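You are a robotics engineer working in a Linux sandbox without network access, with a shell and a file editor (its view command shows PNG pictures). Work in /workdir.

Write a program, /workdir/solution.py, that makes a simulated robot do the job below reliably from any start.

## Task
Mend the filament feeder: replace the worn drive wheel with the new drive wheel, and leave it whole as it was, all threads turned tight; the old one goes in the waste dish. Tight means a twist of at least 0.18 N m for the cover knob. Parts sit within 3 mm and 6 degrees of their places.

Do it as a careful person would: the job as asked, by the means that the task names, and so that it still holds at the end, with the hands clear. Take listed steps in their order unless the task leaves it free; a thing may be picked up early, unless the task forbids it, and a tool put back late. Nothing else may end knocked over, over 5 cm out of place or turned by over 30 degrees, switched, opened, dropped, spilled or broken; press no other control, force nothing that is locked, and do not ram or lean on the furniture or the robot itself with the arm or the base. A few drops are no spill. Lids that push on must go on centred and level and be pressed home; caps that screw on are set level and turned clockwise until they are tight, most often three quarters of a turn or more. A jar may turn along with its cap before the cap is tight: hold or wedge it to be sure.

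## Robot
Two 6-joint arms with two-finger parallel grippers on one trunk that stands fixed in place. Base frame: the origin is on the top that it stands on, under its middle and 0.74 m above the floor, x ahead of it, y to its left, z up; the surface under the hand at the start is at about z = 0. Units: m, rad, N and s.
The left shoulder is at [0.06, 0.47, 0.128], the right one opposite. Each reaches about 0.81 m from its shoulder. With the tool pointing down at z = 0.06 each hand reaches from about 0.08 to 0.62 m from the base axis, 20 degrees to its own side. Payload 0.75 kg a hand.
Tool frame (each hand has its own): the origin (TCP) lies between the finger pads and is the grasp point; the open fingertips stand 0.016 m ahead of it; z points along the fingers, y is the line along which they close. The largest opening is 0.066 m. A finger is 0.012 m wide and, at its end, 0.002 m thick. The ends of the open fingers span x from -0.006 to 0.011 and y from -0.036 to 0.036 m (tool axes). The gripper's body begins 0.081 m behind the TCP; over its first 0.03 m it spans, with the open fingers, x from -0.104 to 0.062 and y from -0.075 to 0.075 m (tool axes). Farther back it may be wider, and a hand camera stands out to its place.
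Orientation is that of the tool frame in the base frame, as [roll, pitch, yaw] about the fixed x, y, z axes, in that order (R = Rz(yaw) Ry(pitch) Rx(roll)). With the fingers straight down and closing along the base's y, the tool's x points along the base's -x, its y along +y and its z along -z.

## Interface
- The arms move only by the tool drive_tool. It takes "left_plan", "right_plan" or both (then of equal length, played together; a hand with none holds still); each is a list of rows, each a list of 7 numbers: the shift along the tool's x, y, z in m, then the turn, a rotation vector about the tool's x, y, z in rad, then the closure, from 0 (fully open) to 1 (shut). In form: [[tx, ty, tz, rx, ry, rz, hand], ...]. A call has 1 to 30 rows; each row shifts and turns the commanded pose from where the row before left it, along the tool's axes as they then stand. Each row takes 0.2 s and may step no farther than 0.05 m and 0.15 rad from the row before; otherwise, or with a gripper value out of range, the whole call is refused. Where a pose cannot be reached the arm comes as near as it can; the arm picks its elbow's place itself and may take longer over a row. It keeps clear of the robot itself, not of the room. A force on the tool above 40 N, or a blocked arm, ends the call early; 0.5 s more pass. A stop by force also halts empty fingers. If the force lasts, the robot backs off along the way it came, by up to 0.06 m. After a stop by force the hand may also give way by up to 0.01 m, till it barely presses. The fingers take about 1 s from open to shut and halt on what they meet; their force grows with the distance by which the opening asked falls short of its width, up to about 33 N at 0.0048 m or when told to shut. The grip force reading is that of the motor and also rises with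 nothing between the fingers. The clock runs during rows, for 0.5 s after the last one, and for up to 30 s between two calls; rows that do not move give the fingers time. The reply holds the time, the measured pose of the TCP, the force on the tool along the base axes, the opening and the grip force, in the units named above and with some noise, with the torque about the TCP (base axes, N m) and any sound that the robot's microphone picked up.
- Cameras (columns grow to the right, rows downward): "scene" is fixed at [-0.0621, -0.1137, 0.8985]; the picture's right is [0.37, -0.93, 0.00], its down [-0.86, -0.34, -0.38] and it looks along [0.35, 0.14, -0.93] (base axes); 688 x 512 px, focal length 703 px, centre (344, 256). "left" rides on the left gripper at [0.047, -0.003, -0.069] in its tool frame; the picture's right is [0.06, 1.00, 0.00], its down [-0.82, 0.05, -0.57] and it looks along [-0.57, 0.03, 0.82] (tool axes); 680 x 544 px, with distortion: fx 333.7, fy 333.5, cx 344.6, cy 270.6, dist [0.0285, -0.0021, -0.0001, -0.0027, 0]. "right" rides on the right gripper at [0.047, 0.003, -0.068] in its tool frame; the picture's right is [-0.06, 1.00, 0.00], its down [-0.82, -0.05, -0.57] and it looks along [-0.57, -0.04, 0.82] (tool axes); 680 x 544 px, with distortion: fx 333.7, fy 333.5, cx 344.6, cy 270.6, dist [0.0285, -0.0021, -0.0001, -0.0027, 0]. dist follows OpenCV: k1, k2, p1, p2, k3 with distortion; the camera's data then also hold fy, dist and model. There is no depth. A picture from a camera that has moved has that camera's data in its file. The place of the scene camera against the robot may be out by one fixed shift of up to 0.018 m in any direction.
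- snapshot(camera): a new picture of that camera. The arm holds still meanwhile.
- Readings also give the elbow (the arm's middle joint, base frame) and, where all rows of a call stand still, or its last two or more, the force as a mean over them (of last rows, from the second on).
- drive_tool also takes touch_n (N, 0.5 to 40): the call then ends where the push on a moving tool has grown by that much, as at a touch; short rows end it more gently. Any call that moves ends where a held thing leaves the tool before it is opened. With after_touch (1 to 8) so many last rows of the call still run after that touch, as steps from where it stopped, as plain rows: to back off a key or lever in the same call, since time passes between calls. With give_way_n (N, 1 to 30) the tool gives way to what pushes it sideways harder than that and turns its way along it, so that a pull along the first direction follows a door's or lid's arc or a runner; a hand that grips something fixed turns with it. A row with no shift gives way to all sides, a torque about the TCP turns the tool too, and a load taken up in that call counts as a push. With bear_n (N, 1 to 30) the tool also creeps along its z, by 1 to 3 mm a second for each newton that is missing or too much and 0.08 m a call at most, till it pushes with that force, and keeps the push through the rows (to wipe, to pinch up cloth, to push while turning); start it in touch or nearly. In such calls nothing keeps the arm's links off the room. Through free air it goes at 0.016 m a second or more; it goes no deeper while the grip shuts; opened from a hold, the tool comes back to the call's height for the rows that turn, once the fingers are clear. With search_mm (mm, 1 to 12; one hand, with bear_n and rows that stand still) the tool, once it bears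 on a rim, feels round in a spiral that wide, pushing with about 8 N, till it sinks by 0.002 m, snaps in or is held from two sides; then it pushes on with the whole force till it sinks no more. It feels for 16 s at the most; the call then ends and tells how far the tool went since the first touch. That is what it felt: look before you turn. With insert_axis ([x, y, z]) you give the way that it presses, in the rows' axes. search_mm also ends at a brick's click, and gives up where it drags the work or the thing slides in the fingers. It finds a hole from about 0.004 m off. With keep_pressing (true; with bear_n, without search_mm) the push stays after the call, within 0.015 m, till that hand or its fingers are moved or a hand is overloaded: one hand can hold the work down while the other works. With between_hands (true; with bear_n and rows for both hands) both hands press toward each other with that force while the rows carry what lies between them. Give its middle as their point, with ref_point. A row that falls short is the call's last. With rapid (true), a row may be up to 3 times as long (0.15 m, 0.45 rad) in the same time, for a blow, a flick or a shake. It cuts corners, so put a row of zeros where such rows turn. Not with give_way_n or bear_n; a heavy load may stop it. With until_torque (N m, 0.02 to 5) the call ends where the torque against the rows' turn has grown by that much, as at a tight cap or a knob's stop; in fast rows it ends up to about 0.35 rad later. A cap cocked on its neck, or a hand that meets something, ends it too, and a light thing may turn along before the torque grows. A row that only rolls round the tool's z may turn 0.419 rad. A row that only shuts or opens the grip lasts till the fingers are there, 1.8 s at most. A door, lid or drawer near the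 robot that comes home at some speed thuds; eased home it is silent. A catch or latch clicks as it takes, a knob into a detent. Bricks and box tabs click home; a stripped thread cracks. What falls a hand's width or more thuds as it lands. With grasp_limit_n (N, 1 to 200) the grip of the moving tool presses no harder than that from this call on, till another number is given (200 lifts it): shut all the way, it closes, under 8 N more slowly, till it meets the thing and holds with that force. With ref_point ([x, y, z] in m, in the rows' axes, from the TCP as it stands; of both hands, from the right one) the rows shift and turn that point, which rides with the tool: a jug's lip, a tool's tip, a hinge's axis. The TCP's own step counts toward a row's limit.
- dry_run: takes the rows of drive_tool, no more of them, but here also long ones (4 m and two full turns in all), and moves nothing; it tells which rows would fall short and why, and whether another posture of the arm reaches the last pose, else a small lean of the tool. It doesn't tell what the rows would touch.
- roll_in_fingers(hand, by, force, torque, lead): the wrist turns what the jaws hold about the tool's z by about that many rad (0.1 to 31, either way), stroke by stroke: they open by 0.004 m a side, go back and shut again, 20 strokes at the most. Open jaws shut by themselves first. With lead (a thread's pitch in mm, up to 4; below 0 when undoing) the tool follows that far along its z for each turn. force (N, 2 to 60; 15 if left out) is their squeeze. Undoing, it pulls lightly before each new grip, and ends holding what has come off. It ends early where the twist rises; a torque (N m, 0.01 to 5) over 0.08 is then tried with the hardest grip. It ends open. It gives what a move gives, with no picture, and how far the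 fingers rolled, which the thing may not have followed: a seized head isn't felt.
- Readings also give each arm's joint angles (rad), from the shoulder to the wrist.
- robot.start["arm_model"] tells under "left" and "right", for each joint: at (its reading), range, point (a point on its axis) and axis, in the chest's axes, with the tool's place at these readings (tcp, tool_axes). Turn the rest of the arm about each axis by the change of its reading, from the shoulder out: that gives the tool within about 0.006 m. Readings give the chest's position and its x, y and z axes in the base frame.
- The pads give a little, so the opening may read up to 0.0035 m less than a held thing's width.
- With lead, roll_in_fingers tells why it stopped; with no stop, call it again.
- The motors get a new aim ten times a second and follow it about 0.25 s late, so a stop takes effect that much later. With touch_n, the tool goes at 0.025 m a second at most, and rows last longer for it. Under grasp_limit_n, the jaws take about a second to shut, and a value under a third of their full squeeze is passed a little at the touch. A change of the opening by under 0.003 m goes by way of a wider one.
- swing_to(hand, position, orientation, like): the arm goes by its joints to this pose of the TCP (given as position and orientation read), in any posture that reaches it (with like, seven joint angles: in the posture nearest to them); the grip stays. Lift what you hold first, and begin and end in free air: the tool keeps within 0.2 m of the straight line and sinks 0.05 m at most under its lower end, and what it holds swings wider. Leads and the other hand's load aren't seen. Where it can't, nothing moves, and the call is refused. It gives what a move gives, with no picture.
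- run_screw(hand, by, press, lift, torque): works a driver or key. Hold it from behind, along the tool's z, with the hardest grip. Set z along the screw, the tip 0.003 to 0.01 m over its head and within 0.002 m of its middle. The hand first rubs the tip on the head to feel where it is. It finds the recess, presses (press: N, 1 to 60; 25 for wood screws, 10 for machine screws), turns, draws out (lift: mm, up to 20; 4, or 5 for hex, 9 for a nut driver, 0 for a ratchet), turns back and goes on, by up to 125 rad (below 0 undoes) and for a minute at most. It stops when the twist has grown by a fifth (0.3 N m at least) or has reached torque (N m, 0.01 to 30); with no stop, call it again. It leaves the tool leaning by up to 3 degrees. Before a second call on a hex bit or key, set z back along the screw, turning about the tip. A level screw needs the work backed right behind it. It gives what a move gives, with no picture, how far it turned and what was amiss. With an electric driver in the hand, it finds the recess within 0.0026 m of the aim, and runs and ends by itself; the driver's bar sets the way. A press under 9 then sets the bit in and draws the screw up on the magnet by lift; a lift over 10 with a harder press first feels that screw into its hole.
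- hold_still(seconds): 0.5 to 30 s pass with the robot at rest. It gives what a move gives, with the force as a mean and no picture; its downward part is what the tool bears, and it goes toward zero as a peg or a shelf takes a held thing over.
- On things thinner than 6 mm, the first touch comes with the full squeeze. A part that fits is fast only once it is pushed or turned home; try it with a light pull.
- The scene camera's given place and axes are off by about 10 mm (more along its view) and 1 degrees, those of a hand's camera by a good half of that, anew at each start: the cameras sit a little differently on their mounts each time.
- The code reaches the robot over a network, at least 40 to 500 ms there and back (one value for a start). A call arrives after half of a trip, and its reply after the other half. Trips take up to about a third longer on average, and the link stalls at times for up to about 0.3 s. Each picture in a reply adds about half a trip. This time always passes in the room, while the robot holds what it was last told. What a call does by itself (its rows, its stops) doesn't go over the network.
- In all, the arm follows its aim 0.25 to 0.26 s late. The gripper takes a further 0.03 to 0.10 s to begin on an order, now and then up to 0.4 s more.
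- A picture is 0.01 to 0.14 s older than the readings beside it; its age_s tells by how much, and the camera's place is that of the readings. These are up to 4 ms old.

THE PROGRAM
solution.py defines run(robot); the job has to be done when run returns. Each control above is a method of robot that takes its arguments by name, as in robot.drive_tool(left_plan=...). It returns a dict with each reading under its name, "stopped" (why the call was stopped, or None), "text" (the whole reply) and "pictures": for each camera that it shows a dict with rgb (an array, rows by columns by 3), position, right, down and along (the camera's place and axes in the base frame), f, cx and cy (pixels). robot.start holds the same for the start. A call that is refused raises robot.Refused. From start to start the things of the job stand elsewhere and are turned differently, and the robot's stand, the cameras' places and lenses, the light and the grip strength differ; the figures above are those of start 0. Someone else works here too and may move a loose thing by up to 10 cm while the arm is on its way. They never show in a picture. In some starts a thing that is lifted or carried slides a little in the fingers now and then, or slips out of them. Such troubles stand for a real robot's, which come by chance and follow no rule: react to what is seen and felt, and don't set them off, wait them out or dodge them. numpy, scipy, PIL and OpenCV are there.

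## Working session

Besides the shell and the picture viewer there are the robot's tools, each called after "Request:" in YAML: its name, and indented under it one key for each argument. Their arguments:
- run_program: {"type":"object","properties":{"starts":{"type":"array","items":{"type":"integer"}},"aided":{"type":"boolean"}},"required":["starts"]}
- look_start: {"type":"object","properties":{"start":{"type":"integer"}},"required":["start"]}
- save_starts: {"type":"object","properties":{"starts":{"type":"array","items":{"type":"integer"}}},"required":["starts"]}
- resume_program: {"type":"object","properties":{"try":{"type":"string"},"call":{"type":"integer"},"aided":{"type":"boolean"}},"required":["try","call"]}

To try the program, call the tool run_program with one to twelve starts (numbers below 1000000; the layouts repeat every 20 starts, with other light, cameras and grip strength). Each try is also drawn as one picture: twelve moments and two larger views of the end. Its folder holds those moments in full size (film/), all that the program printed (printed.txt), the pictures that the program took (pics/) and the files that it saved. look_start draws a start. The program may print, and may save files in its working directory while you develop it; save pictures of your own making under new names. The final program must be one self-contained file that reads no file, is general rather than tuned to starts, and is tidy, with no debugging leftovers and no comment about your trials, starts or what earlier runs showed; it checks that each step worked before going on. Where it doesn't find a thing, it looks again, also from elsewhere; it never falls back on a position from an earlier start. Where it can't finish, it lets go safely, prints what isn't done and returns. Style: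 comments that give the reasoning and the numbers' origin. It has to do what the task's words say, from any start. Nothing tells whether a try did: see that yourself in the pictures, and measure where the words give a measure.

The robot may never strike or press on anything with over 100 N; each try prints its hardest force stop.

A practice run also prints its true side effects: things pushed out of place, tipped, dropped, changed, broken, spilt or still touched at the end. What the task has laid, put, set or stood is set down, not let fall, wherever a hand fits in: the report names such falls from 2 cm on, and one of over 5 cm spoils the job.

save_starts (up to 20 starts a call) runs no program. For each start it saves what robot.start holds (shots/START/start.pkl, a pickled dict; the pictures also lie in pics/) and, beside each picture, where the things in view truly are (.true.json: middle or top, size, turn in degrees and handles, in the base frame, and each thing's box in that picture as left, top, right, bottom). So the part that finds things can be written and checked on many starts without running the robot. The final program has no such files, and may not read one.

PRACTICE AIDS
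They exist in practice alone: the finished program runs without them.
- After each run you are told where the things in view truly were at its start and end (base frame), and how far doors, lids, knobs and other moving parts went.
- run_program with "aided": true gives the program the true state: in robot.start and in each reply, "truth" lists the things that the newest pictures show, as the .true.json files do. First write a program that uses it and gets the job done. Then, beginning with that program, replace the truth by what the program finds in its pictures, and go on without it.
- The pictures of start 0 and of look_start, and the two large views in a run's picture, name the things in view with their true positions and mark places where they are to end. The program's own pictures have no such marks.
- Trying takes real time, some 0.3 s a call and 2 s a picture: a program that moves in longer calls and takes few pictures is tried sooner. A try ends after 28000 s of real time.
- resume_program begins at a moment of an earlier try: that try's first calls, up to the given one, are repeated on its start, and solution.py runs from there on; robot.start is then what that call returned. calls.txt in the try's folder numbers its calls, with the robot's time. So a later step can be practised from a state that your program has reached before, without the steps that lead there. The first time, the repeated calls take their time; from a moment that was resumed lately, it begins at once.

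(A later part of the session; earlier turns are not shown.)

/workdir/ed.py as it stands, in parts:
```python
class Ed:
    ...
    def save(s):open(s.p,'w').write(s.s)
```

```bash
cd /workdir; python3 - <<'E'
from PIL import Image, ImageDraw
ns=['320','322','328','332','336','342','344','345','347','384','388','391']
W,H=453,363
im=Image.new('RGB',(W*4,H*3))
for i,n in enumerate(ns):
    p=Image.open(f'runs/039_start511/pics/{n}_left.png').resize((W,H))
    ImageDraw.Draw(p).text((5,5),n,fill=(255,255,0))
    im.paste(p,((i%4)*W,(i//4)*H))
im.save('my/m511.png')
E
sed -n 290,330p runs/039_start511/calls.txt | cut -c1-200
```

```text
290 405.2 s snapshot
291 423.9 s drive_tool
292 425.0 s drive_tool
293 425.2 s snapshot
294 426.7 s drive_tool
295 428.0 s drive_tool
296 429.5 s drive_tool
297 429.7 s snapshot
298 431.2 s drive_tool
299 432.3 s drive_tool
300 433.8 s drive_tool
301 434.9 s drive_tool
302 436.5 s drive_tool
303 436.7 s snapshot
304 438.2 s drive_tool
305 438.4 s snapshot
306 440.3 s snapshot
307 442.8 s drive_tool
308 443.0 s snapshot
309 447.6 s drive_tool
310 448.7 s drive_tool
311 450.3 s drive_tool
312 450.5 s snapshot
313 451.9 s drive_tool
314 452.1 s snapshot
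315 453.5 s drive_tool
316 453.7 s snapshot
317 455.0 s drive_tool
318 456.8 s drive_tool
319 458.9 s drive_tool
320 460.8 s drive_tool
321 461.0 s snapshot
322 462.9 s drive_tool
323 464.0 s drive_tool
324 464.2 s snapshot
325 465.9 s drive_tool
326 466.1 s snapshot
327 467.6 s drive_tool
328 467.8 s snapshot
329 469.3 s drive_tool
330 469.5 s snapshot
```

View /workdir/my/m511.png

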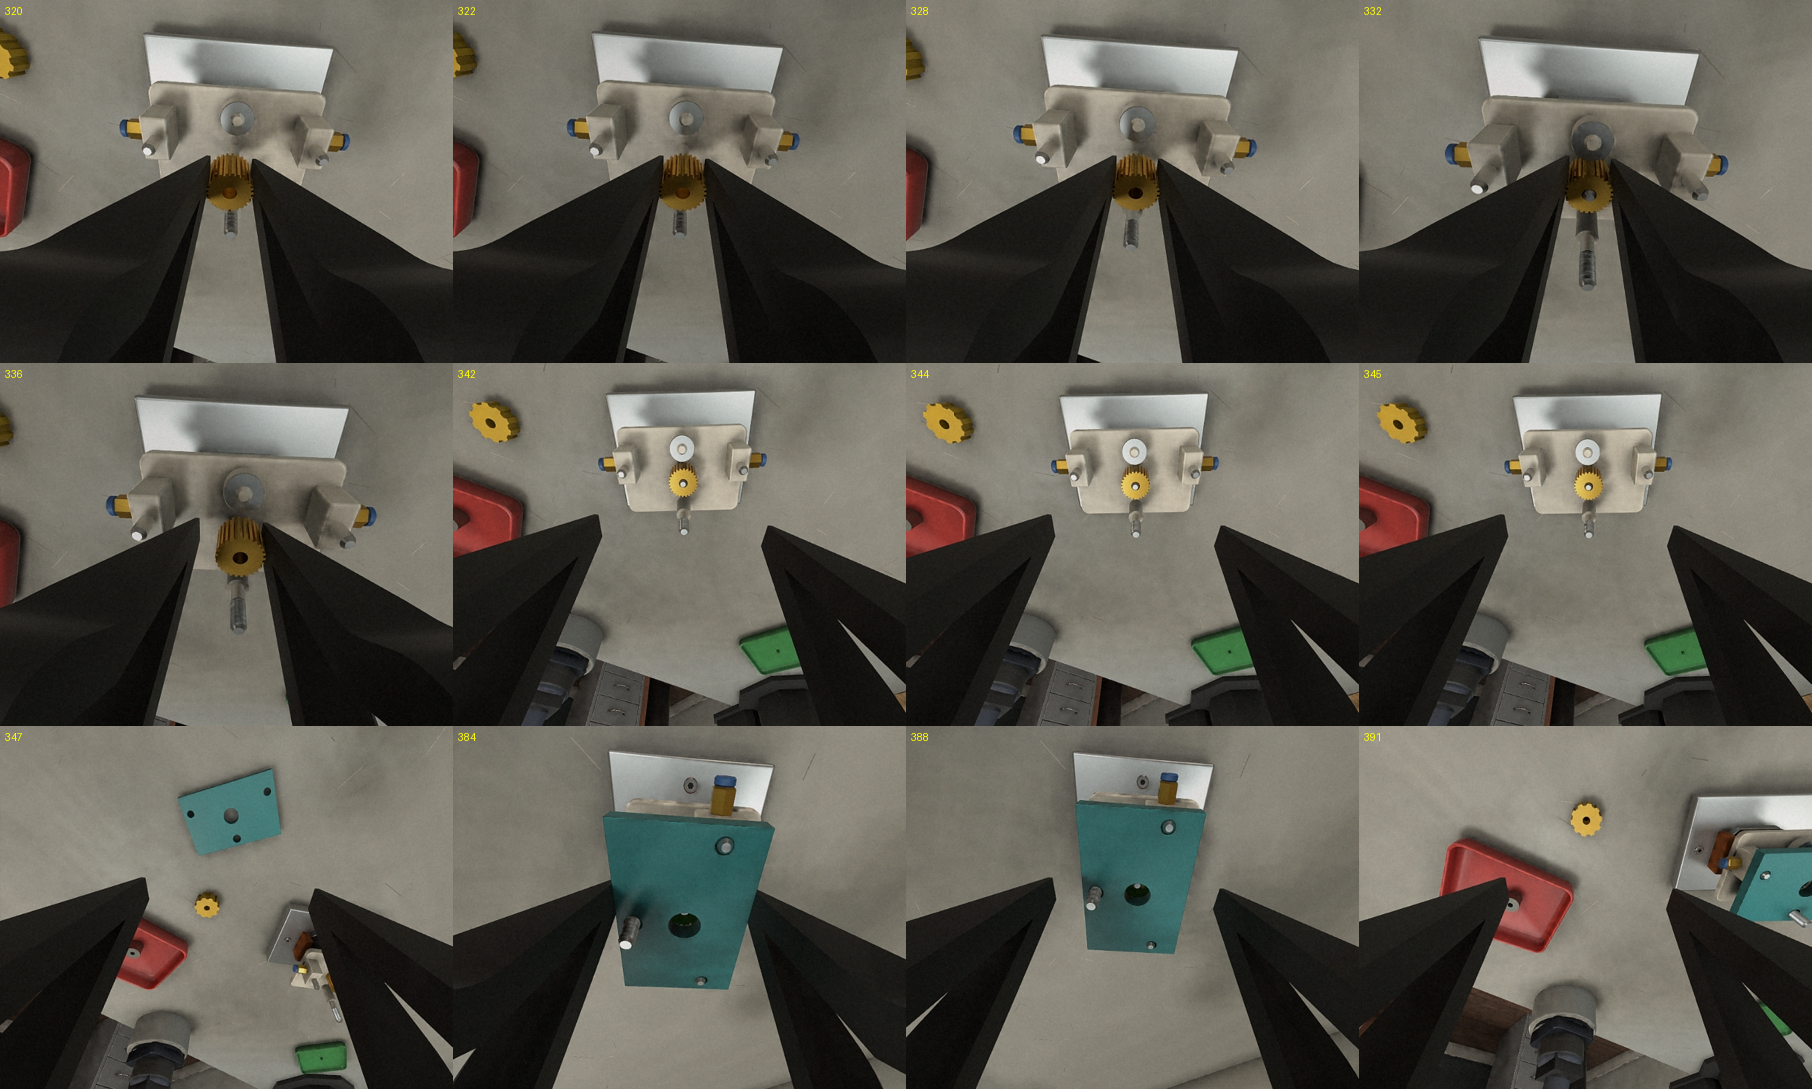

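```bash
cd /workdir; wc src/*.py; cat src/head.py src/a_base.py
```

```text
  386  2235 16811 src/a_base.py
  283  1703 13519 src/b_arm.py
  131   967  7006 src/c_things.py
  872  5048 43274 src/d_job.py
   10   119   602 src/head.py
   67   219  3317 src/z_dev.py
 1749 10291 84529 total
"""Replace the worn drive wheel of a filament feeder.

The knob is unscrewed, the cover lifted off, the worn wheel put into the waste dish, the new one
slipped onto the shaft, and cover and knob go back on. One arm works at a time.

The arms' readings are out by more than the parts' play, so every approach is guided by the hand
camera: edge models of the feeder and of the held part are fitted to the same picture. The program
keeps track of where each part is and chooses the next step from that, so a part that has been
moved or has slipped out of the fingers is looked for and taken up again.
"""
from contextlib import suppress
from copy import copy
from functools import cache, cached_property
from itertools import product

import cv2
import numpy as np
from scipy.spatial import ConvexHull
from scipy.spatial.transform import Rotation

inv, norm = np.linalg.inv, np.linalg.norm


class Trouble(Exception):
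    """A step could not be done."""


# ------------------------------------------------------------------ frames

def frame(rotation=None, position=(0, 0, 0)):
    T = np.eye(4)
    T[:3, 3] = position
    if rotation is not None:
        T[:3, :3] = rotation
    return T


def shift(x=0.0, y=0.0, z=0.0):
    return frame(None, (x, y, z))


def turn(rotvec):
    return Rotation.from_rotvec(rotvec).as_matrix()


def rotvec(R):
    return Rotation.from_matrix(R).as_rotvec()


def yaw_turn(angle):
    return turn([0, 0, angle])


def twist(x):
    return frame(turn(x[3:]), x[:3])


def apply(T, points):
    return np.asarray(points, float) @ T[:3, :3].T + T[:3, 3]


def wrap(angle):
    return (angle + np.pi) % (2 * np.pi) - np.pi


def standing(position, yaw=0.0):
    return frame(yaw_turn(yaw), position)


def yaw_of(T):
    return np.arctan2(T[1, 0], T[0, 0])


def upright(T, height):
    """The standing pose that agrees with T at this height over its foot."""
    return standing(apply(T, (0, 0, height)) - (0, 0, height), yaw_of(T))


def hanging(position, heading):
    """Tool pose with the fingers straight down and the camera looking toward `heading`."""
    return frame(yaw_turn(heading) @ np.diag([-1.0, 1.0, -1.0]), position)


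def heading_of(T):
    return np.arctan2(-T[0, 1], T[1, 1])


def tilt_of(T):
    """The angle between a frame's z axis and the plumb line."""
    return np.arccos(min(1.0, abs(T[2, 2])))


def dip_of(T):
    """The angle between a frame's z axis and straight down."""
    return np.arccos(np.clip(-T[2, 2], -1, 1))


def tipped(T, R, pivot):
    """A pose, turned by R about a point."""
    return frame(R, pivot - R @ pivot) @ T


def turned(T, angles):
    return [T @ standing((0, 0, 0), angle) for angle in angles]


# ------------------------------------------------------------------ shapes

def line(a, b, step=0.0012, vague=0.0):
    """Rows of points along a straight edge: place, tangent, and by how much light may shift the edge."""
    a, b = np.array(a, float), np.array(b, float)
    n = max(1, round(norm(b - a) / step))
    points = a + ((np.arange(n) + 0.5) / n)[:, None] * (b - a)
    return np.c_[points, np.tile([*(b - a) / norm(b - a), vague], (n, 1))]


class Mark:
    """A closed line on a surface, given by its corners in millimetres."""

    def __init__(self, corners, vague=0.0):
        self.corners = np.asarray(corners) / 1000
        self.edges = np.vstack([line(a, b, vague=vague / 1000)
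                                for a, b in zip(self.corners, np.roll(self.corners, 1, 0))])

    def shows(self, eye):
        return self.edges

    def hides(self, points, eye):
        return np.zeros(len(points), bool)

    def gap_to(self, points):
        return np.inf


class Solid:
    """A convex body, given by its corners in millimetres.

    One that isn't `drawn` only hides things; one without `rims` shows only its rounded sides.
    """

    def __init__(self, *corners, vague=0.0, drawn=True, rims=True):
        self.corners = np.vstack(corners) / 1000
        hull = ConvexHull(self.corners)
        self.planes = np.unique(hull.equations.round(7), axis=0)
        edges, faces = [], []
        for i, (triangle, neighbours) in enumerate(zip(hull.simplices, hull.neighbors)):
            for k, j in enumerate(neighbours):
                if i < j and hull.equations[i, :3] @ hull.equations[j, :3] < 0.9999:
                    edges.append(line(*self.corners[np.delete(triangle, k)], vague=vague / 1000))
                    faces += [hull.equations[[i, j], :3]] * len(edges[-1])
        self.edges, self.faces = np.vstack(edges), np.array(faces)
        self.sharp = (self.faces[:, 0] * self.faces[:, 1]).sum(1) < 0.6
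        self.drawn = drawn & (rims | ~self.sharp)

    def shows(self, eye):
        """Its outline, and the sharp edges that face the eye."""
        facing = np.einsum("nkj,nj->nk", self.faces, eye - self.edges[:, :3]) > 0
        return self.edges[self.drawn & ((facing[:, 0] != facing[:, 1]) | (facing[:, 0] & self.sharp))]

    def hides(self, points, eye):
        """Which points have this body, less a skin of 0.1 mm, between them and the eye."""
        out = points @ self.planes[:, :3].T + self.planes[:, 3] + 0.0001
        gain = self.planes[:, :3] @ eye + self.planes[:, 3] + 0.0001 - out
        cross = -out / np.where(gain == 0, 1e-12, gain)
        return np.where(gain < 0, cross, 0).max(1).clip(0) < np.where(gain >= 0, cross, 1).min(1)

    def gap_to(self, points):
        """How far the nearest of these points lies outside, at the least."""
        return (points @ self.planes[:, :3].T + self.planes[:, 3]).max(-1).min()


def seen_edges(shape, T):
    """The edges of a shape (a list of solids and marks) that a camera sees, T being its pose there."""
    eye = inv(T)[:3, 3]
    edges = np.vstack([piece.shows(eye) for piece in shape])
    return edges[~np.any([piece.hides(edges[:, :3], eye) for piece in shape], axis=0)]


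def corners_of(shape):
    return np.vstack([piece.corners for piece in shape])


def ring(x, y, z, radius, n=None):
    """The corners of a level polygon; with n left out, enough of them to pass for a circle."""
    n = n or int(10 + 2.5 * radius)
    a = np.arange(n) / n * 2 * np.pi
    return np.c_[x + radius * np.cos(a), y + radius * np.sin(a), np.full(n, z)]


def block(xs, ys, zs, **options):
    return Solid([(x, y, z) for x in xs for y in ys for z in zs], **options)


def cylinder(x, y, zs, radius, **options):
    return Solid(*[ring(x, y, z, radius) for z in zs], **options)


# ------------------------------------------------------------------ pictures

SEARCH_BLUR = 2.0   # pixels
# Hues in degrees, once the table is taken for grey; they keep within 15 degrees in any light.
RED, YELLOW, GREEN, TEAL, ANY = 0, 42, 125, 182, None


class View:
    """One picture with its lens model; `pose` is the camera's pose in the base frame."""

    def __init__(self, picture):
        self.img = cv2.GaussianBlur(picture["rgb"].astype(np.float32), (0, 0), 0.8)
        self.focal = np.array([picture["f"], picture.get("fy", picture["f"])], float)
        self.centre = np.array([picture["cx"], picture["cy"]], float)
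        self.dist = np.array(picture.get("dist", np.zeros(5)), float)
        axes = np.array([picture["right"], picture["down"], picture["along"]], float).T
        self.pose = frame(Rotation.from_matrix(axes).as_matrix(), picture["position"])
        self.clear = np.zeros(self.img.shape[:2], np.uint8)     # 1 where nothing is in the way
        self.clear[4:-4, 4:-4] = 1

    @cached_property
    def slopes(self):
        """How clearly the colour changes at each pixel, from 0 to 1, in each of six directions."""
        smooth = cv2.GaussianBlur(self.img, (0, 0), SEARCH_BLUR)
        gx, gy = (cv2.Sobel(smooth, -1, *d, scale=1 / 8) for d in ((1, 0), (0, 1)))
        slopes = np.array([norm(np.cos(a) * gx + np.sin(a) * gy, axis=2) for a in np.arange(6) * np.pi / 6])
        return slopes / (slopes + 4)

    def pixel(self, P):
        """Pixels of points given in the camera's frame."""
        depth = np.maximum(P[..., 2], 0.005)
        x, y = P[..., 0] / depth, P[..., 1] / depth
        k1, k2, p1, p2, k3 = self.dist
        r = np.minimum(x * x + y * y, 4)
        g = 1 + r * (k1 + r * (k2 + r * k3))
        bent = [x * g + 2 * p1 * x * y + p2 * (r + 2 * x * x),
                y * g + p1 * (r + 2 * y * y) + 2 * p2 * x * y]
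        return np.stack(bent, -1) * self.focal + self.centre

    def on_level(self, pixels, z):
        """Where these pixels' rays meet the height z."""
        K = np.array([[self.focal[0], 0, self.centre[0]], [0, self.focal[1], self.centre[1]], [0, 0, 1]])
        flat = cv2.undistortPoints(np.asarray(pixels, float).reshape(-1, 1, 2), K, self.dist).reshape(-1, 2)
        rays = np.c_[flat, np.ones(len(flat))] @ self.pose[:3, :3].T
        return self.pose[:3, 3] + rays * ((z - self.pose[2, 3]) / rays[:, 2])[:, None]

    @cached_property
    def tints(self):
        """Hue, saturation and brightness of each pixel against the table, the palest large surface."""
        top = self.img.max(2)
        pale = top - self.img.min(2) < 0.25 * top
        table = np.median(self.img[pale & (top >= np.median(top[pale]))], axis=0)
        return cv2.split(cv2.cvtColor(self.img / table, cv2.COLOR_RGB2HSV))

    def coloured(self, hue):
        hues, saturation, brightness = self.tints
        tolerance, least = {RED: (11, 0.42), YELLOW: (18, 0.35)}.get(hue, (24, 0.2))
        return (np.abs((hues - hue + 180) % 360 - 180) < tolerance) & (saturation > least) & (brightness > 0.15)

    def silhouette(self, points, margin=0):
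        """The pixels within the convex hull of these points, or up to `margin` pixels outside it."""
        hull = cv2.convexHull(self.pixel(apply(inv(self.pose), points)).round().astype(np.int32))
        inside = cv2.fillConvexPoly(np.zeros_like(self.clear), hull, 1)
        return cv2.dilate(inside, np.ones((2 * margin + 1,) * 2)) > 0

    def block_out(self, points):
        self.clear[self.silhouette(points, 4)] = 0

    def without(self, shape, T, z):
        """This picture less the edges of a shape at the pose T, and less its pieces that reach above z."""
        view, lines, seen = copy(self), np.zeros_like(self.clear), inv(self.pose) @ T
        lines[self.index(self.pixel(apply(seen, seen_edges(shape, seen)[:, :3])))] = 1
        view.clear = self.clear * (cv2.dilate(lines, np.ones((7, 7))) == 0)
        for corners in (apply(T, piece.corners) for piece in shape):
            if corners[:, 2].max() > z:
                view.block_out(corners)
        return view

    def share_of(self, hue, points):
        """How much of what is in sight within the hull of these points has this hue, glare aside."""
        glare = (self.tints[2] > 1) & ~self.coloured(hue)
        inside = self.silhouette(points) & (self.clear > 0) & ~glare
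        return self.coloured(hue)[inside].sum() / max(1, inside.sum())

    def index(self, pixels):
        columns, rows = np.moveaxis(pixels.round().astype(int), -1, 0)
        return rows.clip(0, self.clear.shape[0] - 1), columns.clip(0, self.clear.shape[1] - 1)


def sample(img, pixels):
    return cv2.remap(img, pixels[..., 0].astype(np.float32), pixels[..., 1].astype(np.float32),
                     cv2.INTER_CUBIC, borderMode=cv2.BORDER_REPLICATE)


def edge_pixels(view, T, edges):
    """Pixels of edge points, with the edge's direction and normal in the picture."""
    P = apply(T, edges[:, :3])
    at = view.pixel(P)
    along = view.pixel(P + 1e-4 * edges[:, 3:6] @ T[:3, :3].T) - at
    along /= norm(along, axis=1)[:, None] + 1e-12
    return at, along, np.c_[along[:, 1], -along[:, 0]]


def seek_edges(view, T, edges, reach):
    """For each model point, the nearest clear step in colour within `reach` pixels across the edge."""
    at, along, across = edge_pixels(view, T, edges)
    steps = np.arange(-reach - 1, reach + 1.01, 0.5)
    probes = at[:, None] + steps[None, :, None] * across[:, None]
    profile = sum(sample(view.img, probes + k * along[:, None]) for k in (-1, 0, 1)) / 3
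    slope = norm(profile[:, 2:] - profile[:, :-2], axis=2) * view.clear[view.index(probes[:, 1:-1])]
    before, here, after, steps = slope[:, :-2], slope[:, 1:-1], slope[:, 2:], steps[2:-2]
    peaks = here * ((here >= before) & (here > after) & (before * after > 0))
    # Strength counts only up to a point, so that a glaring edge doesn't draw its faint neighbour to it.
    best = np.arange(len(at)), (peaks / (peaks + 15) * np.exp(-0.5 * (steps / reach) ** 2)).argmax(1)
    vertex = 0.5 * (before[best] - after[best]) / (before[best] - 2 * here[best] + after[best] - 1e-9)
    offset = steps[best[1]] + 0.5 * np.clip(vertex, -1, 1)
    return at + offset[:, None] * across, across, peaks[best]


def fit_edges(view, guess, model, reaches, spread, least=0.5):
    """Refine a guess of a thing's pose in the camera's frame till its edges lie on the picture's.

    model(T) gives the edges in sight; `spread` holds the three shifts and three turns by which
    the guess may be off. Returns the pose and the share of the edges that were found in place.
    A few edges fit anywhere, so the share shrinks where less than the part `least` of them shows.
    """
    T, x, prior = guess, np.zeros(6), 1 / np.array(spread) ** 2
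    for reach in reaches:
        edges = model(T)
        shown = view.clear[view.index(view.pixel(apply(T, edges[:, :3])))] > 0
        edges = edges[shown]
        if len(edges) < 30:
            return T, 0.0
        found, across, strength = seek_edges(view, T, edges, reach)
        seen = strength > 5     # grey levels a pixel; the grain stays below this
        blur = np.hypot(0.5, edges[:, 6] * view.focal[0] / apply(T, edges[:, :3])[:, 2])

        def misfit(x):
            return ((view.pixel(apply(guess @ twist(x), edges[:, :3])) - found) * across).sum(1)

        for k in range(4):
            r = misfit(x)
            J = np.array([(misfit(x + 1e-6 * e) - r) / 1e-6 for e in np.eye(6)]).T
            # Neighbouring points err alike, so ten of them count for one.
            weight = seen / (10 * blur ** 2) / (1 + (r / np.maximum(1.3 * blur, reach / (2 + k))) ** 2) ** 2
            x = x - np.linalg.solve(J.T @ (J * weight[:, None]) + np.diag(prior),
                                    J.T @ (weight * r) + prior * x)
        T = guess @ twist(x)
    return T, np.average(seen & (np.abs(misfit(x)) < 2 * blur), weights=1 / blur) * min(1, shown.mean() / least)


def match(view, guesses, shape, span, spread, least=0.5):
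    """Fit a shape that lies up to `span` aside of one of these poses.

    A grid of poses is scored by the picture's slopes across the shape's edges, and the best few
    are refined. Returns the pose and the share of the edges that were found in place.
    """
    eye, slopes, scored = inv(view.pose), np.where(view.clear, view.slopes, 0.3), []
    for T in eye @ np.array(guesses):
        # Grid steps of two blur widths in the picture leave no edge farther than one from a grid pose.
        step = 2 * SEARCH_BLUR * max(0.05, apply(T, corners_of(shape))[:, 2].mean()) / view.focal[0]
        side = np.arange(-np.ceil(span / step), np.ceil(span / step) + 1) * step
        offsets = np.stack(np.meshgrid(side, side, [0.0]), -1).reshape(-1, 3) @ eye[:3, :3].T
        edges = seen_edges(shape, T)
        edges = edges[::len(edges) // 300 + 1]
        across = edge_pixels(view, T, edges)[2]
        way = np.round(np.arctan2(across[:, 1], across[:, 0]) / np.pi * 6).astype(int) % 6
        score = slopes[(way, *view.index(view.pixel(apply(T, edges[:, :3]) + offsets[:, None])))].mean(1)
        scored += [(score[k], shift(*offsets[k]) @ T) for k in np.argsort(score)[-2:]]
    best = [T for _, T in sorted(scored, key=lambda pair: -pair[0])]
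    starts = ((best[0], (14, 10, 7, 4, 3, 2)), (best[0], (6, 4, 3, 2)), (best[1], (6, 4, 3, 2)),
              (eye @ guesses[0], (4, 3, 2, 2)))
    T, share = best_of(fit_edges(view, T, lambda T: seen_edges(shape, T), reaches, spread, least)
                       for T, reaches in starts)
    return view.pose @ T, share


def best_of(fits):
    return max(fits, key=lambda fit: fit[1], default=(None, 0.0))


def patches(view, hue, z, hidden=False):
    """The patches of one hue, laid out at the height z: (pose, length, width) of each."""
    if hue is ANY:      # no hue to go by: whatever is lighter or darker than what lies round it
        brightness, reach = view.tints[2], int(0.06 * view.focal[0] / (view.pose[2, 3] - z)) | 1
        around = cv2.medianBlur(np.clip(100 * brightness, 1, 255).astype(np.uint8), min(reach, 201)) / 100
        mask = (brightness < 0.78 * around) | (brightness > 1.3 * around)
    else:
        mask = view.coloured(hue)
    mask = cv2.morphologyEx(np.where(hidden, 0, mask * view.clear), cv2.MORPH_OPEN, np.ones((2, 2)))
    mask = cv2.morphologyEx(mask, cv2.MORPH_CLOSE, np.ones((3, 3)))
    found = []
    for outline in cv2.findContours(mask, cv2.RETR_EXTERNAL, cv2.CHAIN_APPROX_SIMPLE)[0]:
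        if cv2.contourArea(outline) >= 12:
            flat = view.on_level(cv2.convexHull(outline), z)[:, :2]
            middle, (length, width), angle = cv2.minAreaRect(flat.astype(np.float32))
            yaw = np.radians(angle) + (np.pi / 2 if width > length else 0)
            found.append((standing((*middle, 0), yaw), max(length, width), min(length, width)))
    return found
```

```bash
cd /workdir; cat src/b_arm.py
```

```text
# ------------------------------------------------------------------ the hands

OPENING = 0.066             # widest opening
TIP = 0.016                 # the fingertips stand this far ahead of the TCP
WRIST = 2.85                # the roll joint ends at 3.05 rad
JOINTS = [0, 1, 3, 4, 5, 6]  # the third of the seven joint readings is a dummy
# By how much (rad) each joint trails its command through friction; measured with small steps.
DEAD_BAND = np.array([0.0025, 0.019, 0.006, 0.002, 0.003, 0.0025])
# Steps (rad) below which a joint is left alone. The wrist's joints move in jerks of 0.006 rad,
# over a millimetre at the fingertips, so fine work lets the hand lean rather than use them.
LEAST_STEP = np.array([0.0005, 0.003, 0.001, 0.006, 0.006, 0.006])
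LEAST_FINE_STEP = np.array([0.0005, 0.003, 0.001, 0.025, 0.025, 0.008])


def finger_edges():
    """Outline of the open fingers' ends in the tool's frame, measured in hand pictures."""
    edges = []
    for side in (-1, 1):
        near, far = np.array([0.00855, side * 0.033, TIP]), np.array([-0.0016, side * 0.033, TIP])
        back = near + [0, side * 0.00125, 0]
        outer, inner = np.array([0.244, side * 0.2885, -1]), np.array([-0.177, 0, -1])
        for a, b, step in ((back + 0.013 * outer, back + 0.002 * outer, 0.0007),
                           (0.85 * near + 0.15 * far, 0.15 * near + 0.85 * far, 0.0006),
                           (far + 0.003 * inner, far + 0.022 * inner, 0.0012)):
            edges.append(line(a, b, step) if side < 0 else line(b, a, step))
    return np.vstack(edges)


def finger_corners(width, side):
    """The corners of a wedge that holds one finger, in the tool's frame."""
    return np.array([(x, side * (width / 2 + y), TIP - back)
                     for back, xs, thick in ((0, (-0.0018, 0.0087), 0.0015), (0.07, (-0.015, 0.027), 0.024))
                     for x in xs for y in (0, thick)])


class Arm:
    """One arm. Its poses are true ones: the readings, corrected by what the camera has shown."""

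    def __init__(self, robot, side):
        self.robot, self.side = robot, side
        model = robot.start["arm_model"][side]
        chest = np.array(robot.start["chest position"])
        self.home = np.array(model["at"])[JOINTS]
        self.pivots = np.array(model["point"])[JOINTS] + chest
        self.axes = np.array(model["axis"])[JOINTS]
        self.axes /= norm(self.axes, axis=1)[:, None]
        self.home_tool = frame(Rotation.from_matrix(np.array(model["tool_axes"]).T).as_matrix(),
                               model["tcp"] + chest)
        self.shoulder, self.wrist = self.pivots[1], apply(inv(self.home_tool), self.pivots[4])
        self.sense = np.sign(self.axes[0, 2])   # the two arms count their upright joints opposite ways
        self.slack = np.zeros(6)      # command minus reading, joint by joint
        self.error = np.zeros(6)      # true minus read pose, in axes that swing with the arm
        self.closure = 0.0
        self.note(robot.start)
        self.stated_mount = inv(self.reading) @ View(robot.start["pictures"][side]).pose
        self.mount = self.stated_mount

    # ---- kinematics

    def forward(self, q):
        """Tool pose and Jacobian at these joint angles."""
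        T, axes, pivots = np.eye(4), [], []
        for axis, pivot, angle in zip(self.axes, self.pivots, q - self.home):
            axes.append(T[:3, :3] @ axis)
            pivots.append(apply(T, pivot))
            R = turn(axis * angle)
            T = T @ frame(R, pivot - R @ pivot)
        T = T @ self.home_tool
        return T, np.c_[np.cross(axes, T[:3, 3] - np.array(pivots)), axes].T

    @staticmethod
    def gap(T, goal):
        return np.r_[goal[:3, 3] - T[:3, 3], rotvec(goal[:3, :3] @ T[:3, :3].T)]

    def inverse(self, goal, q):
        for _ in range(30):
            T, J = self.forward(q)
            gap = self.gap(T, goal)
            if norm(gap) < 1e-6:
                return q
            step = np.linalg.solve(J.T @ J + 1e-6 * np.eye(6), J.T @ gap)
            q = q + step * min(1, 0.3 / norm(step))
        raise Trouble(f"a place is beyond the {self.side} arm's reach")

    def bearing(self, point):
        return np.arctan2(point[1] - self.shoulder[1], point[0] - self.shoulder[0])

    def wrist_at(self, T):
        """About where the wrist's roll joint stands at this pose."""
        return wrap(self.bearing(T[:3, 3]) - heading_of(T))

    def strain(self, T):
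        """How much a pose asks of the wrist; over 1 is too much.

        A lean adds to its roll, and one with the fingers pointing back at the shoulder bends it far.
        """
        outward = T[:3, 2] @ yaw_turn(self.bearing(T[:3, 3]))[:, 0]
        return (abs(self.wrist_at(T)) + tilt_of(T)) / WRIST + max(0, -outward) / 0.7

    def span(self, point):
        return norm(np.asarray(point)[:2] - self.shoulder[:2])

    def overreach(self, T):
        """By how much a pose is too far out. Upper arm and forearm span 0.597 m with the elbow still bent."""
        wrist = apply(self.corrected(T, -1), self.wrist) - self.shoulder
        return max(0.0, norm(wrist[:2]) - np.sqrt(0.597 ** 2 - wrist[2] ** 2))

    def within_reach(self, T, leeway=0.0):
        return shift(*yaw_turn(self.bearing(T[:3, 3])) @ [min(0, leeway - self.overreach(T)), 0, 0]) @ T

    def corrected(self, T, sign):
        swing = yaw_turn(self.bearing(T[:3, 3]))
        return frame(turn(sign * swing @ self.error[3:]) @ T[:3, :3], T[:3, 3] + sign * swing @ self.error[:3])

    @property
    def pose(self):
        return self.corrected(self.reading, 1)

    def level_by(self, T):
        """Learn the readings' error in height and lean from a thing that stands on the table.

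        T is the pose of the thing's foot in the camera's frame.
        """
        up = (self.reading @ self.mount @ T)[:3, 2]
        self.error[3:] = np.cross(up, [0, 0, 1]) @ yaw_turn(self.bearing(self.reading[:3, 3]))
        self.error[2] -= (self.camera @ T)[2, 3]

    # ---- talking to the robot

    def note(self, reply):
        self.reply = reply
        R = Rotation.from_euler("xyz", reply[self.side + "_orientation"]).as_matrix()
        self.reading = frame(R, reply[self.side + "_position"])
        self.q = self.inverse(self.reading, np.array(reply[self.side + "_joint angles"])[JOINTS])
        self.width = reply[self.side + "_gripper_width"]
        self.upthrust, self.twist = reply[self.side + "_force"][2], reply[self.side + "_torque"][2]

    def drive(self, rows, **options):
        try:
            self.note(self.robot.drive_tool(**{self.side + "_plan": rows}, **options))
        except self.robot.Refused as refusal:
            raise Trouble(f"a move was refused: {refusal}") from refusal
        return not self.reply["stopped"]

    def send(self, commands):
        """Command these joint angles in turn; rows are steps from the last commanded pose."""
        last, rows = self.forward(self.q + self.slack)[0], []
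        for command in commands:
            T = self.forward(command)[0]
            step = inv(last) @ T
            x = np.r_[step[:3, 3], rotvec(step[:3, :3])]
            n = int(max(norm(x[:3]) / 0.045, norm(x[3:]) / 0.14)) + 1
            rows += [[*map(float, x / n), self.closure]] * n
            last = T
        rows.append([0.0] * 6 + [self.closure])
        for first in range(0, len(rows), 30):
            if not self.drive(rows[first:first + 30]):
                self.slack = np.zeros(6)
                raise Trouble(f"the {self.side} arm stopped: {self.reply['stopped']}")
        self.slack = commands[-1] - self.q

    def between(self, start, goal, step=0.025):
        """Poses on the straight way, drawn in where a lean would put them out of reach.

        The wrist has no half turn to spare, so it may go the long way round.
        """
        yaw = np.diff([self.bearing(T[:3, 3]) - self.wrist_at(T) for T in (start, goal)])[0]
        way, lean = goal[:3, 3] - start[:3, 3], rotvec(yaw_turn(-yaw) @ goal[:3, :3] @ start[:3, :3].T)
        n = int(max(norm(way) / step, (abs(yaw) + norm(lean)) / 0.12)) + 1
        poses = [frame(yaw_turn(share * yaw) @ turn(share * lean) @ start[:3, :3], start[:3, 3] + share * way)
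                 for share in np.arange(1, n + 1) / n]
        return [self.within_reach(T, max(self.overreach(start), self.overreach(goal))) for T in poses]

    def move(self, goal, step=0.025, least=LEAST_STEP, touching=False):
        """Go straight to a true pose, each joint being led by its dead band."""
        poses = [self.corrected(T, -1) for T in self.between(self.pose, goal, step)]
        before, q, commands = self.q, self.q, []
        for T in poses:
            change = self.inverse(T, q) - q
            if len(poses) == 1:
                change = self.clean_step(change, least)
            lead = np.sign(change) * (np.abs(change) * len(poses) > 0.0005)
            q = q + change
            commands.append(q + lead * DEAD_BAND)
        self.send(commands)
        # In free air a joint trails by its dead band at the most, and by just that if it slid.
        # Counting so makes the next command reach farther for a joint that fell short.
        if not touching:
            slid = lead * (self.q - before) > 0.004
            self.slack = np.where(slid, lead * DEAD_BAND, self.slack.clip(-DEAD_BAND, DEAD_BAND))

    def clean_step(self, change, least):
        """Let the other joints make up for steps too small to take, favouring the fingertips' sideways place."""
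        T, J = self.forward(self.q)
        J[:3] += np.cross(J[3:].T, TIP * T[:3, 2]).T
        weighted = J / np.array([0.3, 0.3, 1, 10, 10, 10])[:, None]
        wanted, free = weighted @ change, np.ones(6, bool)
        while np.any(small := free & (np.abs(change) < least)):
            free[3 + np.flatnonzero(small[3:]) if small[3:].any() else small] = False    # the wrist's first
            change = np.zeros(6)
            if free.any():
                change[free] = np.linalg.lstsq(weighted[:, free], wanted, rcond=None)[0]
        return change

    def lower(self, depth, step=0.0025):
        """Go straight down by up to `depth`, and tell whether something stopped the tool.

        Far out the arm is soft and a touch shows as a stall. Near the shoulder it is stiff and
        the force tells sooner: friction alone stays under 6 N in such steps.
        """
        top, down, sunk = self.pose, 0.0, 0.0
        while sunk < depth:
            down, before = max(down, sunk) + step, sunk
            self.move(shift(z=-down) @ top, least=LEAST_FINE_STEP, touching=True)
            sunk = top[2, 3] - self.pose[2, 3]
            if sunk - before < step / 2 and self.upthrust > 12 or sunk - before < step / 3 and down - sunk > 0.005:
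                return True
        return False

    def feel_for_peg(self):
        """Press lightly, and circle till the held part sinks onto its peg."""
        self.drive([[0.0] * 6 + [self.closure]] * 6, bear_n=8, search_mm=4)
        self.slack = np.zeros(6)

    def ease(self):
        """Stop pushing: command the joints to where they are."""
        self.send([self.q])

    def settle(self, goal):
        """Correct the pose by the readings, as far as the joints' stiction allows."""
        for _ in range(3):
            gap = self.gap(self.pose, goal)
            if norm(gap[:2]) < 0.0012 and abs(gap[2]) < 0.0025 and norm(gap[3:]) < 0.04:
                return
            self.move(goal)

    def grip(self, opening):
        """Set the fingers to this opening; 0 shuts them on whatever they meet."""
        self.closure = float(np.clip(1 - opening / OPENING, 0, 1))
        command = self.q + self.slack
        self.drive([[0.0] * 6 + [self.closure]] * 2)
        self.slack = command - self.q
        return self.width

    def roll(self, angle, pace=0.4, **options):
        """Turn the wrist alone; a positive angle is clockwise seen from above."""
        n = int(abs(angle) / pace) + 1
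        command = self.q + self.slack
        rows = [[0.0] * 5 + [float(angle / n), self.closure]] * n + [[0.0] * 6 + [self.closure]]
        done = self.drive(rows, **options)
        self.slack = (command - self.q) * done
        self.slack[5] = 0
        return done

    def look(self):
        view = View(self.robot.snapshot(camera=self.side)["pictures"][self.side])
        view.pose = self.camera
        return view

    @property
    def camera(self):
        return self.pose @ self.mount

    def find_mount(self):
        """The camera sits some millimetres off its stated place: measure it on the open fingers.

        Returns its pose in the tool's frame, and the share of the fingers' edges that were found.
        """
        view, edges = self.look(), finger_edges()
        shade = np.log(view.img.mean(2) + 8)
        T = inv(self.stated_mount)
        across = edge_pixels(view, T, edges)[2]
        side, depth = np.arange(-0.018, 0.0181, 0.001), np.arange(-0.022, 0.0221, 0.002)
        offsets = np.stack(np.meshgrid(side, side, depth), -1).reshape(-1, 3)
        best = []
        for chunk in np.array_split(offsets, 4):
            at = view.pixel(apply(T, edges[:, :3])[None] + chunk[:, None])
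            best.append(np.clip(sample(shade, at + 4 * across) - sample(shade, at - 4 * across), -0.6, 0.6).mean(1))
        T = frame(None, offsets[np.concatenate(best).argmax()]) @ T
        T, share = fit_edges(view, T, lambda T: edges, (6, 4, 2), [0.02] * 3 + [0.003] * 3)
        return inv(T), share
```

```bash
cd /workdir; cat src/c_things.py
```

```text
# ------------------------------------------------------------------ the things

# All sizes are in millimetres and were measured in hand-camera pictures. A thing's frame lies at
# its foot; the feeder's lies under the shaft, with x along the filament's way.
PIN, STUD = (33.5, 10.5), (0, -20.4)


def peg(x, y, zs, radius, tip):
    """A pin whose last two millimetres taper to the radius `tip`."""
    top = ring(x, y, zs[1], tip, 14)
    return [Solid(ring(x, y, zs[0], radius), ring(x, y, zs[1] - 2, radius), top), Mark(top)]


def feeder_shape():
    shape = [Mark([(-53.8, -44.1, 12.9), (53.8, -44.1, 12.9), (53.8, 44.1, 12.9), (-53.8, 44.1, 12.9)], vague=0.7),
             block((-30, 30), (-21, 21), (12.9, 51.7), drawn=False),                    # the motor
             Solid(*[ring(x, y, z, 4, 16) for x in (-36, 36) for y in (-22.8, 24.6) for z in (51.7, 59.6)], vague=0.2),
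             cylinder(0, 18.8, (62.7, 70.35), 7.2), Mark(ring(0, 18.8, 70.35, 3.05)),   # the idler
             cylinder(*STUD, (59.6, 78), 4.7), *peg(*STUD, (78, 99.5), 2.87, 2.05),
             *peg(0, 0, (59.6, 77), 2.45, 1.6)]                                         # the shaft
    for end in (-1, 1):     # guide block, pin, brass fitting, blue collar and the plate's screw
        shape += [block((end * 28.4, end * 38.9), (1.2, 19.6), (59.6, 78), vague=0.15),
                  *peg(end * PIN[0], PIN[1], (78, 88.2), 2.5, 1.5),
                  Solid(*[ring(66.8, 10.4, end * x, 4.47, 6)[:, ::-1] for x in (38.9, 48.6)]),
                  Solid(*[ring(66.8, 10.4, end * x, 3.65)[:, ::-1] for x in (48.6, 51)]),
                  Mark(ring(end * 42, 0, 12.9, 4.15), vague=0.3)]
    return shape


def wheel_shape(radius, z=0.0):
    """A wheel's teeth are too fine to follow: it passes for a cylinder of their mean radius."""
    return [cylinder(0, 0, (z, z + 14.8), radius, vague=0.25), Mark(ring(0, 0, z + 14.8, 2.7))]


def cover_shape(z=0.0):
    holes = ((0, 0, 6.5), (*PIN, 3.1), (-PIN[0], PIN[1], 3.1), (*STUD, 3.4))
    return [block((-40, 40), (-26.9, 25.1), (z, z + 8))] + [Mark(ring(x, y, z + 8, r)) for x, y, r in holes]


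def knob_shape():
    angles = np.radians(36 * np.arange(10)[:, None] + [-11.2, -7.7, 7.7, 11.2]).ravel()
    lobes = np.tile([12.0, 13.53, 13.53, 12.0], 10)[:, None] * np.c_[np.cos(angles), np.sin(angles)]
    foot, skirt, top = (np.c_[lobes, np.full(40, z)] for z in (0, 0.3, 13.3))
    return [Mark(foot), Mark(top), Solid(skirt, top, rims=False), Mark(ring(0, 0, 13.3, 3.3))]


def dish_shape(height):
    return [Mark([(x, y, height) for x, y in ((-60, -50), (60, -50), (60, 50), (-60, 50))])]


def pole_shape():
    return [Mark(ring(0, 0, z, 60 if z < 50 else 24, 12)) for z in range(0, 500, 25)]


class Thing:
    """Something on the table. `pose` is that of its foot, as last seen."""

    def __init__(self, name, shape, size, hues=()):
        self.name, self.shape, self.size, self.hues = name, shape, np.array(size) / 1000, hues
        self.outlines = self.size[None, :2]     # length and width from above, for each way it may lie
        self.pose = None

    def candidates(self, view, z=0.0, tolerance=1.0, hidden=False):
        """Poses of the patches that have its colour and size, for a foot at the height z.

        Those of just the right size come first, and among them the nearest to its last place.
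        """
        last, found = np.zeros(2) if self.pose is None else self.pose[:2, 3], []
        for rank, hue in enumerate(self.hues):
            for pose, *sides in patches(view, hue, z + 0.6 * self.size[2], hidden):
                excess = sides - self.outlines
                excess[:, 0] -= excess[:, 0].clip(0, self.size[2])      # seen aslant, its height adds to its length
                misfit = np.abs(excess).max(1).min() / (0.0035 + 0.06 * self.size[1])
                if misfit < tolerance:
                    found.append(((rank, misfit > 1, norm(pose[:2, 3] - last)), shift(z=z) @ pose))
        return [pose for _, pose in sorted(found, key=lambda pair: pair[0])]

    def gap_to(self, points):
        """How far these points lie outside its outline, seen from above."""
        return norm(np.maximum(np.abs(apply(inv(self.pose), points)[..., :2]) - self.size[:2] / 2, 0), axis=-1)


class Part(Thing):
    """A part of the feeder.

    seat: its foot in the feeder's frame; free: the height from which it is clear of its pegs;
    holes: where those go through it; pinch: where the fingertips take it; lead: how far the hand
    stands off that place toward its camera; width: the opening read when it is held; opening:
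    the one to come down round it with; turns: those at which it looks different; grips: the
    hand's headings, against the part, at which the pads lie well on it; headings: those, against
    the feeder, at which the fingers have room on its seat.
    """

    def __init__(self, name, shape, size, hues, place, *,
                 seat, free, holes, pinch, lead=0, width, opening, turns, grips, headings):
        super().__init__(name, shape, size, hues)
        self.place = place
        self.seat, self.pinch, self.holes = (np.array(points) / 1000 for points in (seat, pinch, holes))
        self.free, self.lead, self.width, self.opening = np.array([free, lead, width, opening]) / 1000
        self.turns, self.grips, self.headings = (np.radians(angles) for angles in (turns, grips, headings))
        self.middle = np.array([*self.pinch[:2], self.size[2] / 2])
        self.outlines = np.array([self.size[:2], self.size[::2]])

    def flipped(self, T):
        """Each part looks the same upside down: the other pose that its picture allows."""
        return T @ frame(turn([0, np.pi, 0]), (0, 0, self.size[2]))

    def facing_up(self, T):
        return T if T[2, 2] > 0 else self.flipped(T)

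    def postures(self, T):
        """Poses in which it leans, or lies on its side, where it would stand at T."""
        poses = []
        for tilt, ways in ((0.45, 8), (0.95, 8), (np.pi / 2, 16)):
            rise = self.size[1] / 2 * np.sin(tilt) + self.size[2] / 2 * (np.cos(tilt) - 1)
            for way in np.arange(8) / ways * 2 * np.pi:
                lean = turn(yaw_turn(way) @ [tilt, 0, 0])
                poses += [shift(z=rise) @ tipped(pose, lean, apply(T, self.middle)) for pose in turned(T, self.turns)]
        return poses

    def grasp(self, pose, heading, lean=0.0):
        """The tool's pose that pinches it: as straight down as the closing line allows, then leant about that."""
        across = pose[:3, :3] @ hanging((0, 0, 0), heading)[:3, 1]
        ahead = np.cross(across, [0, 0, -1])
        ahead /= norm(ahead) + 1e-9
        R = np.c_[ahead, across, np.cross(ahead, across)] @ turn([0, lean, 0])
        # A leaning finger reaches lower by its corner, 6 mm off its middle line.
        middle = apply(pose, self.middle) + [0, 0, 0.006 * abs(np.sin(lean))]
        return frame(R, middle) @ shift(self.lead, 0, self.middle[2] - self.pinch[2] - TIP)
```

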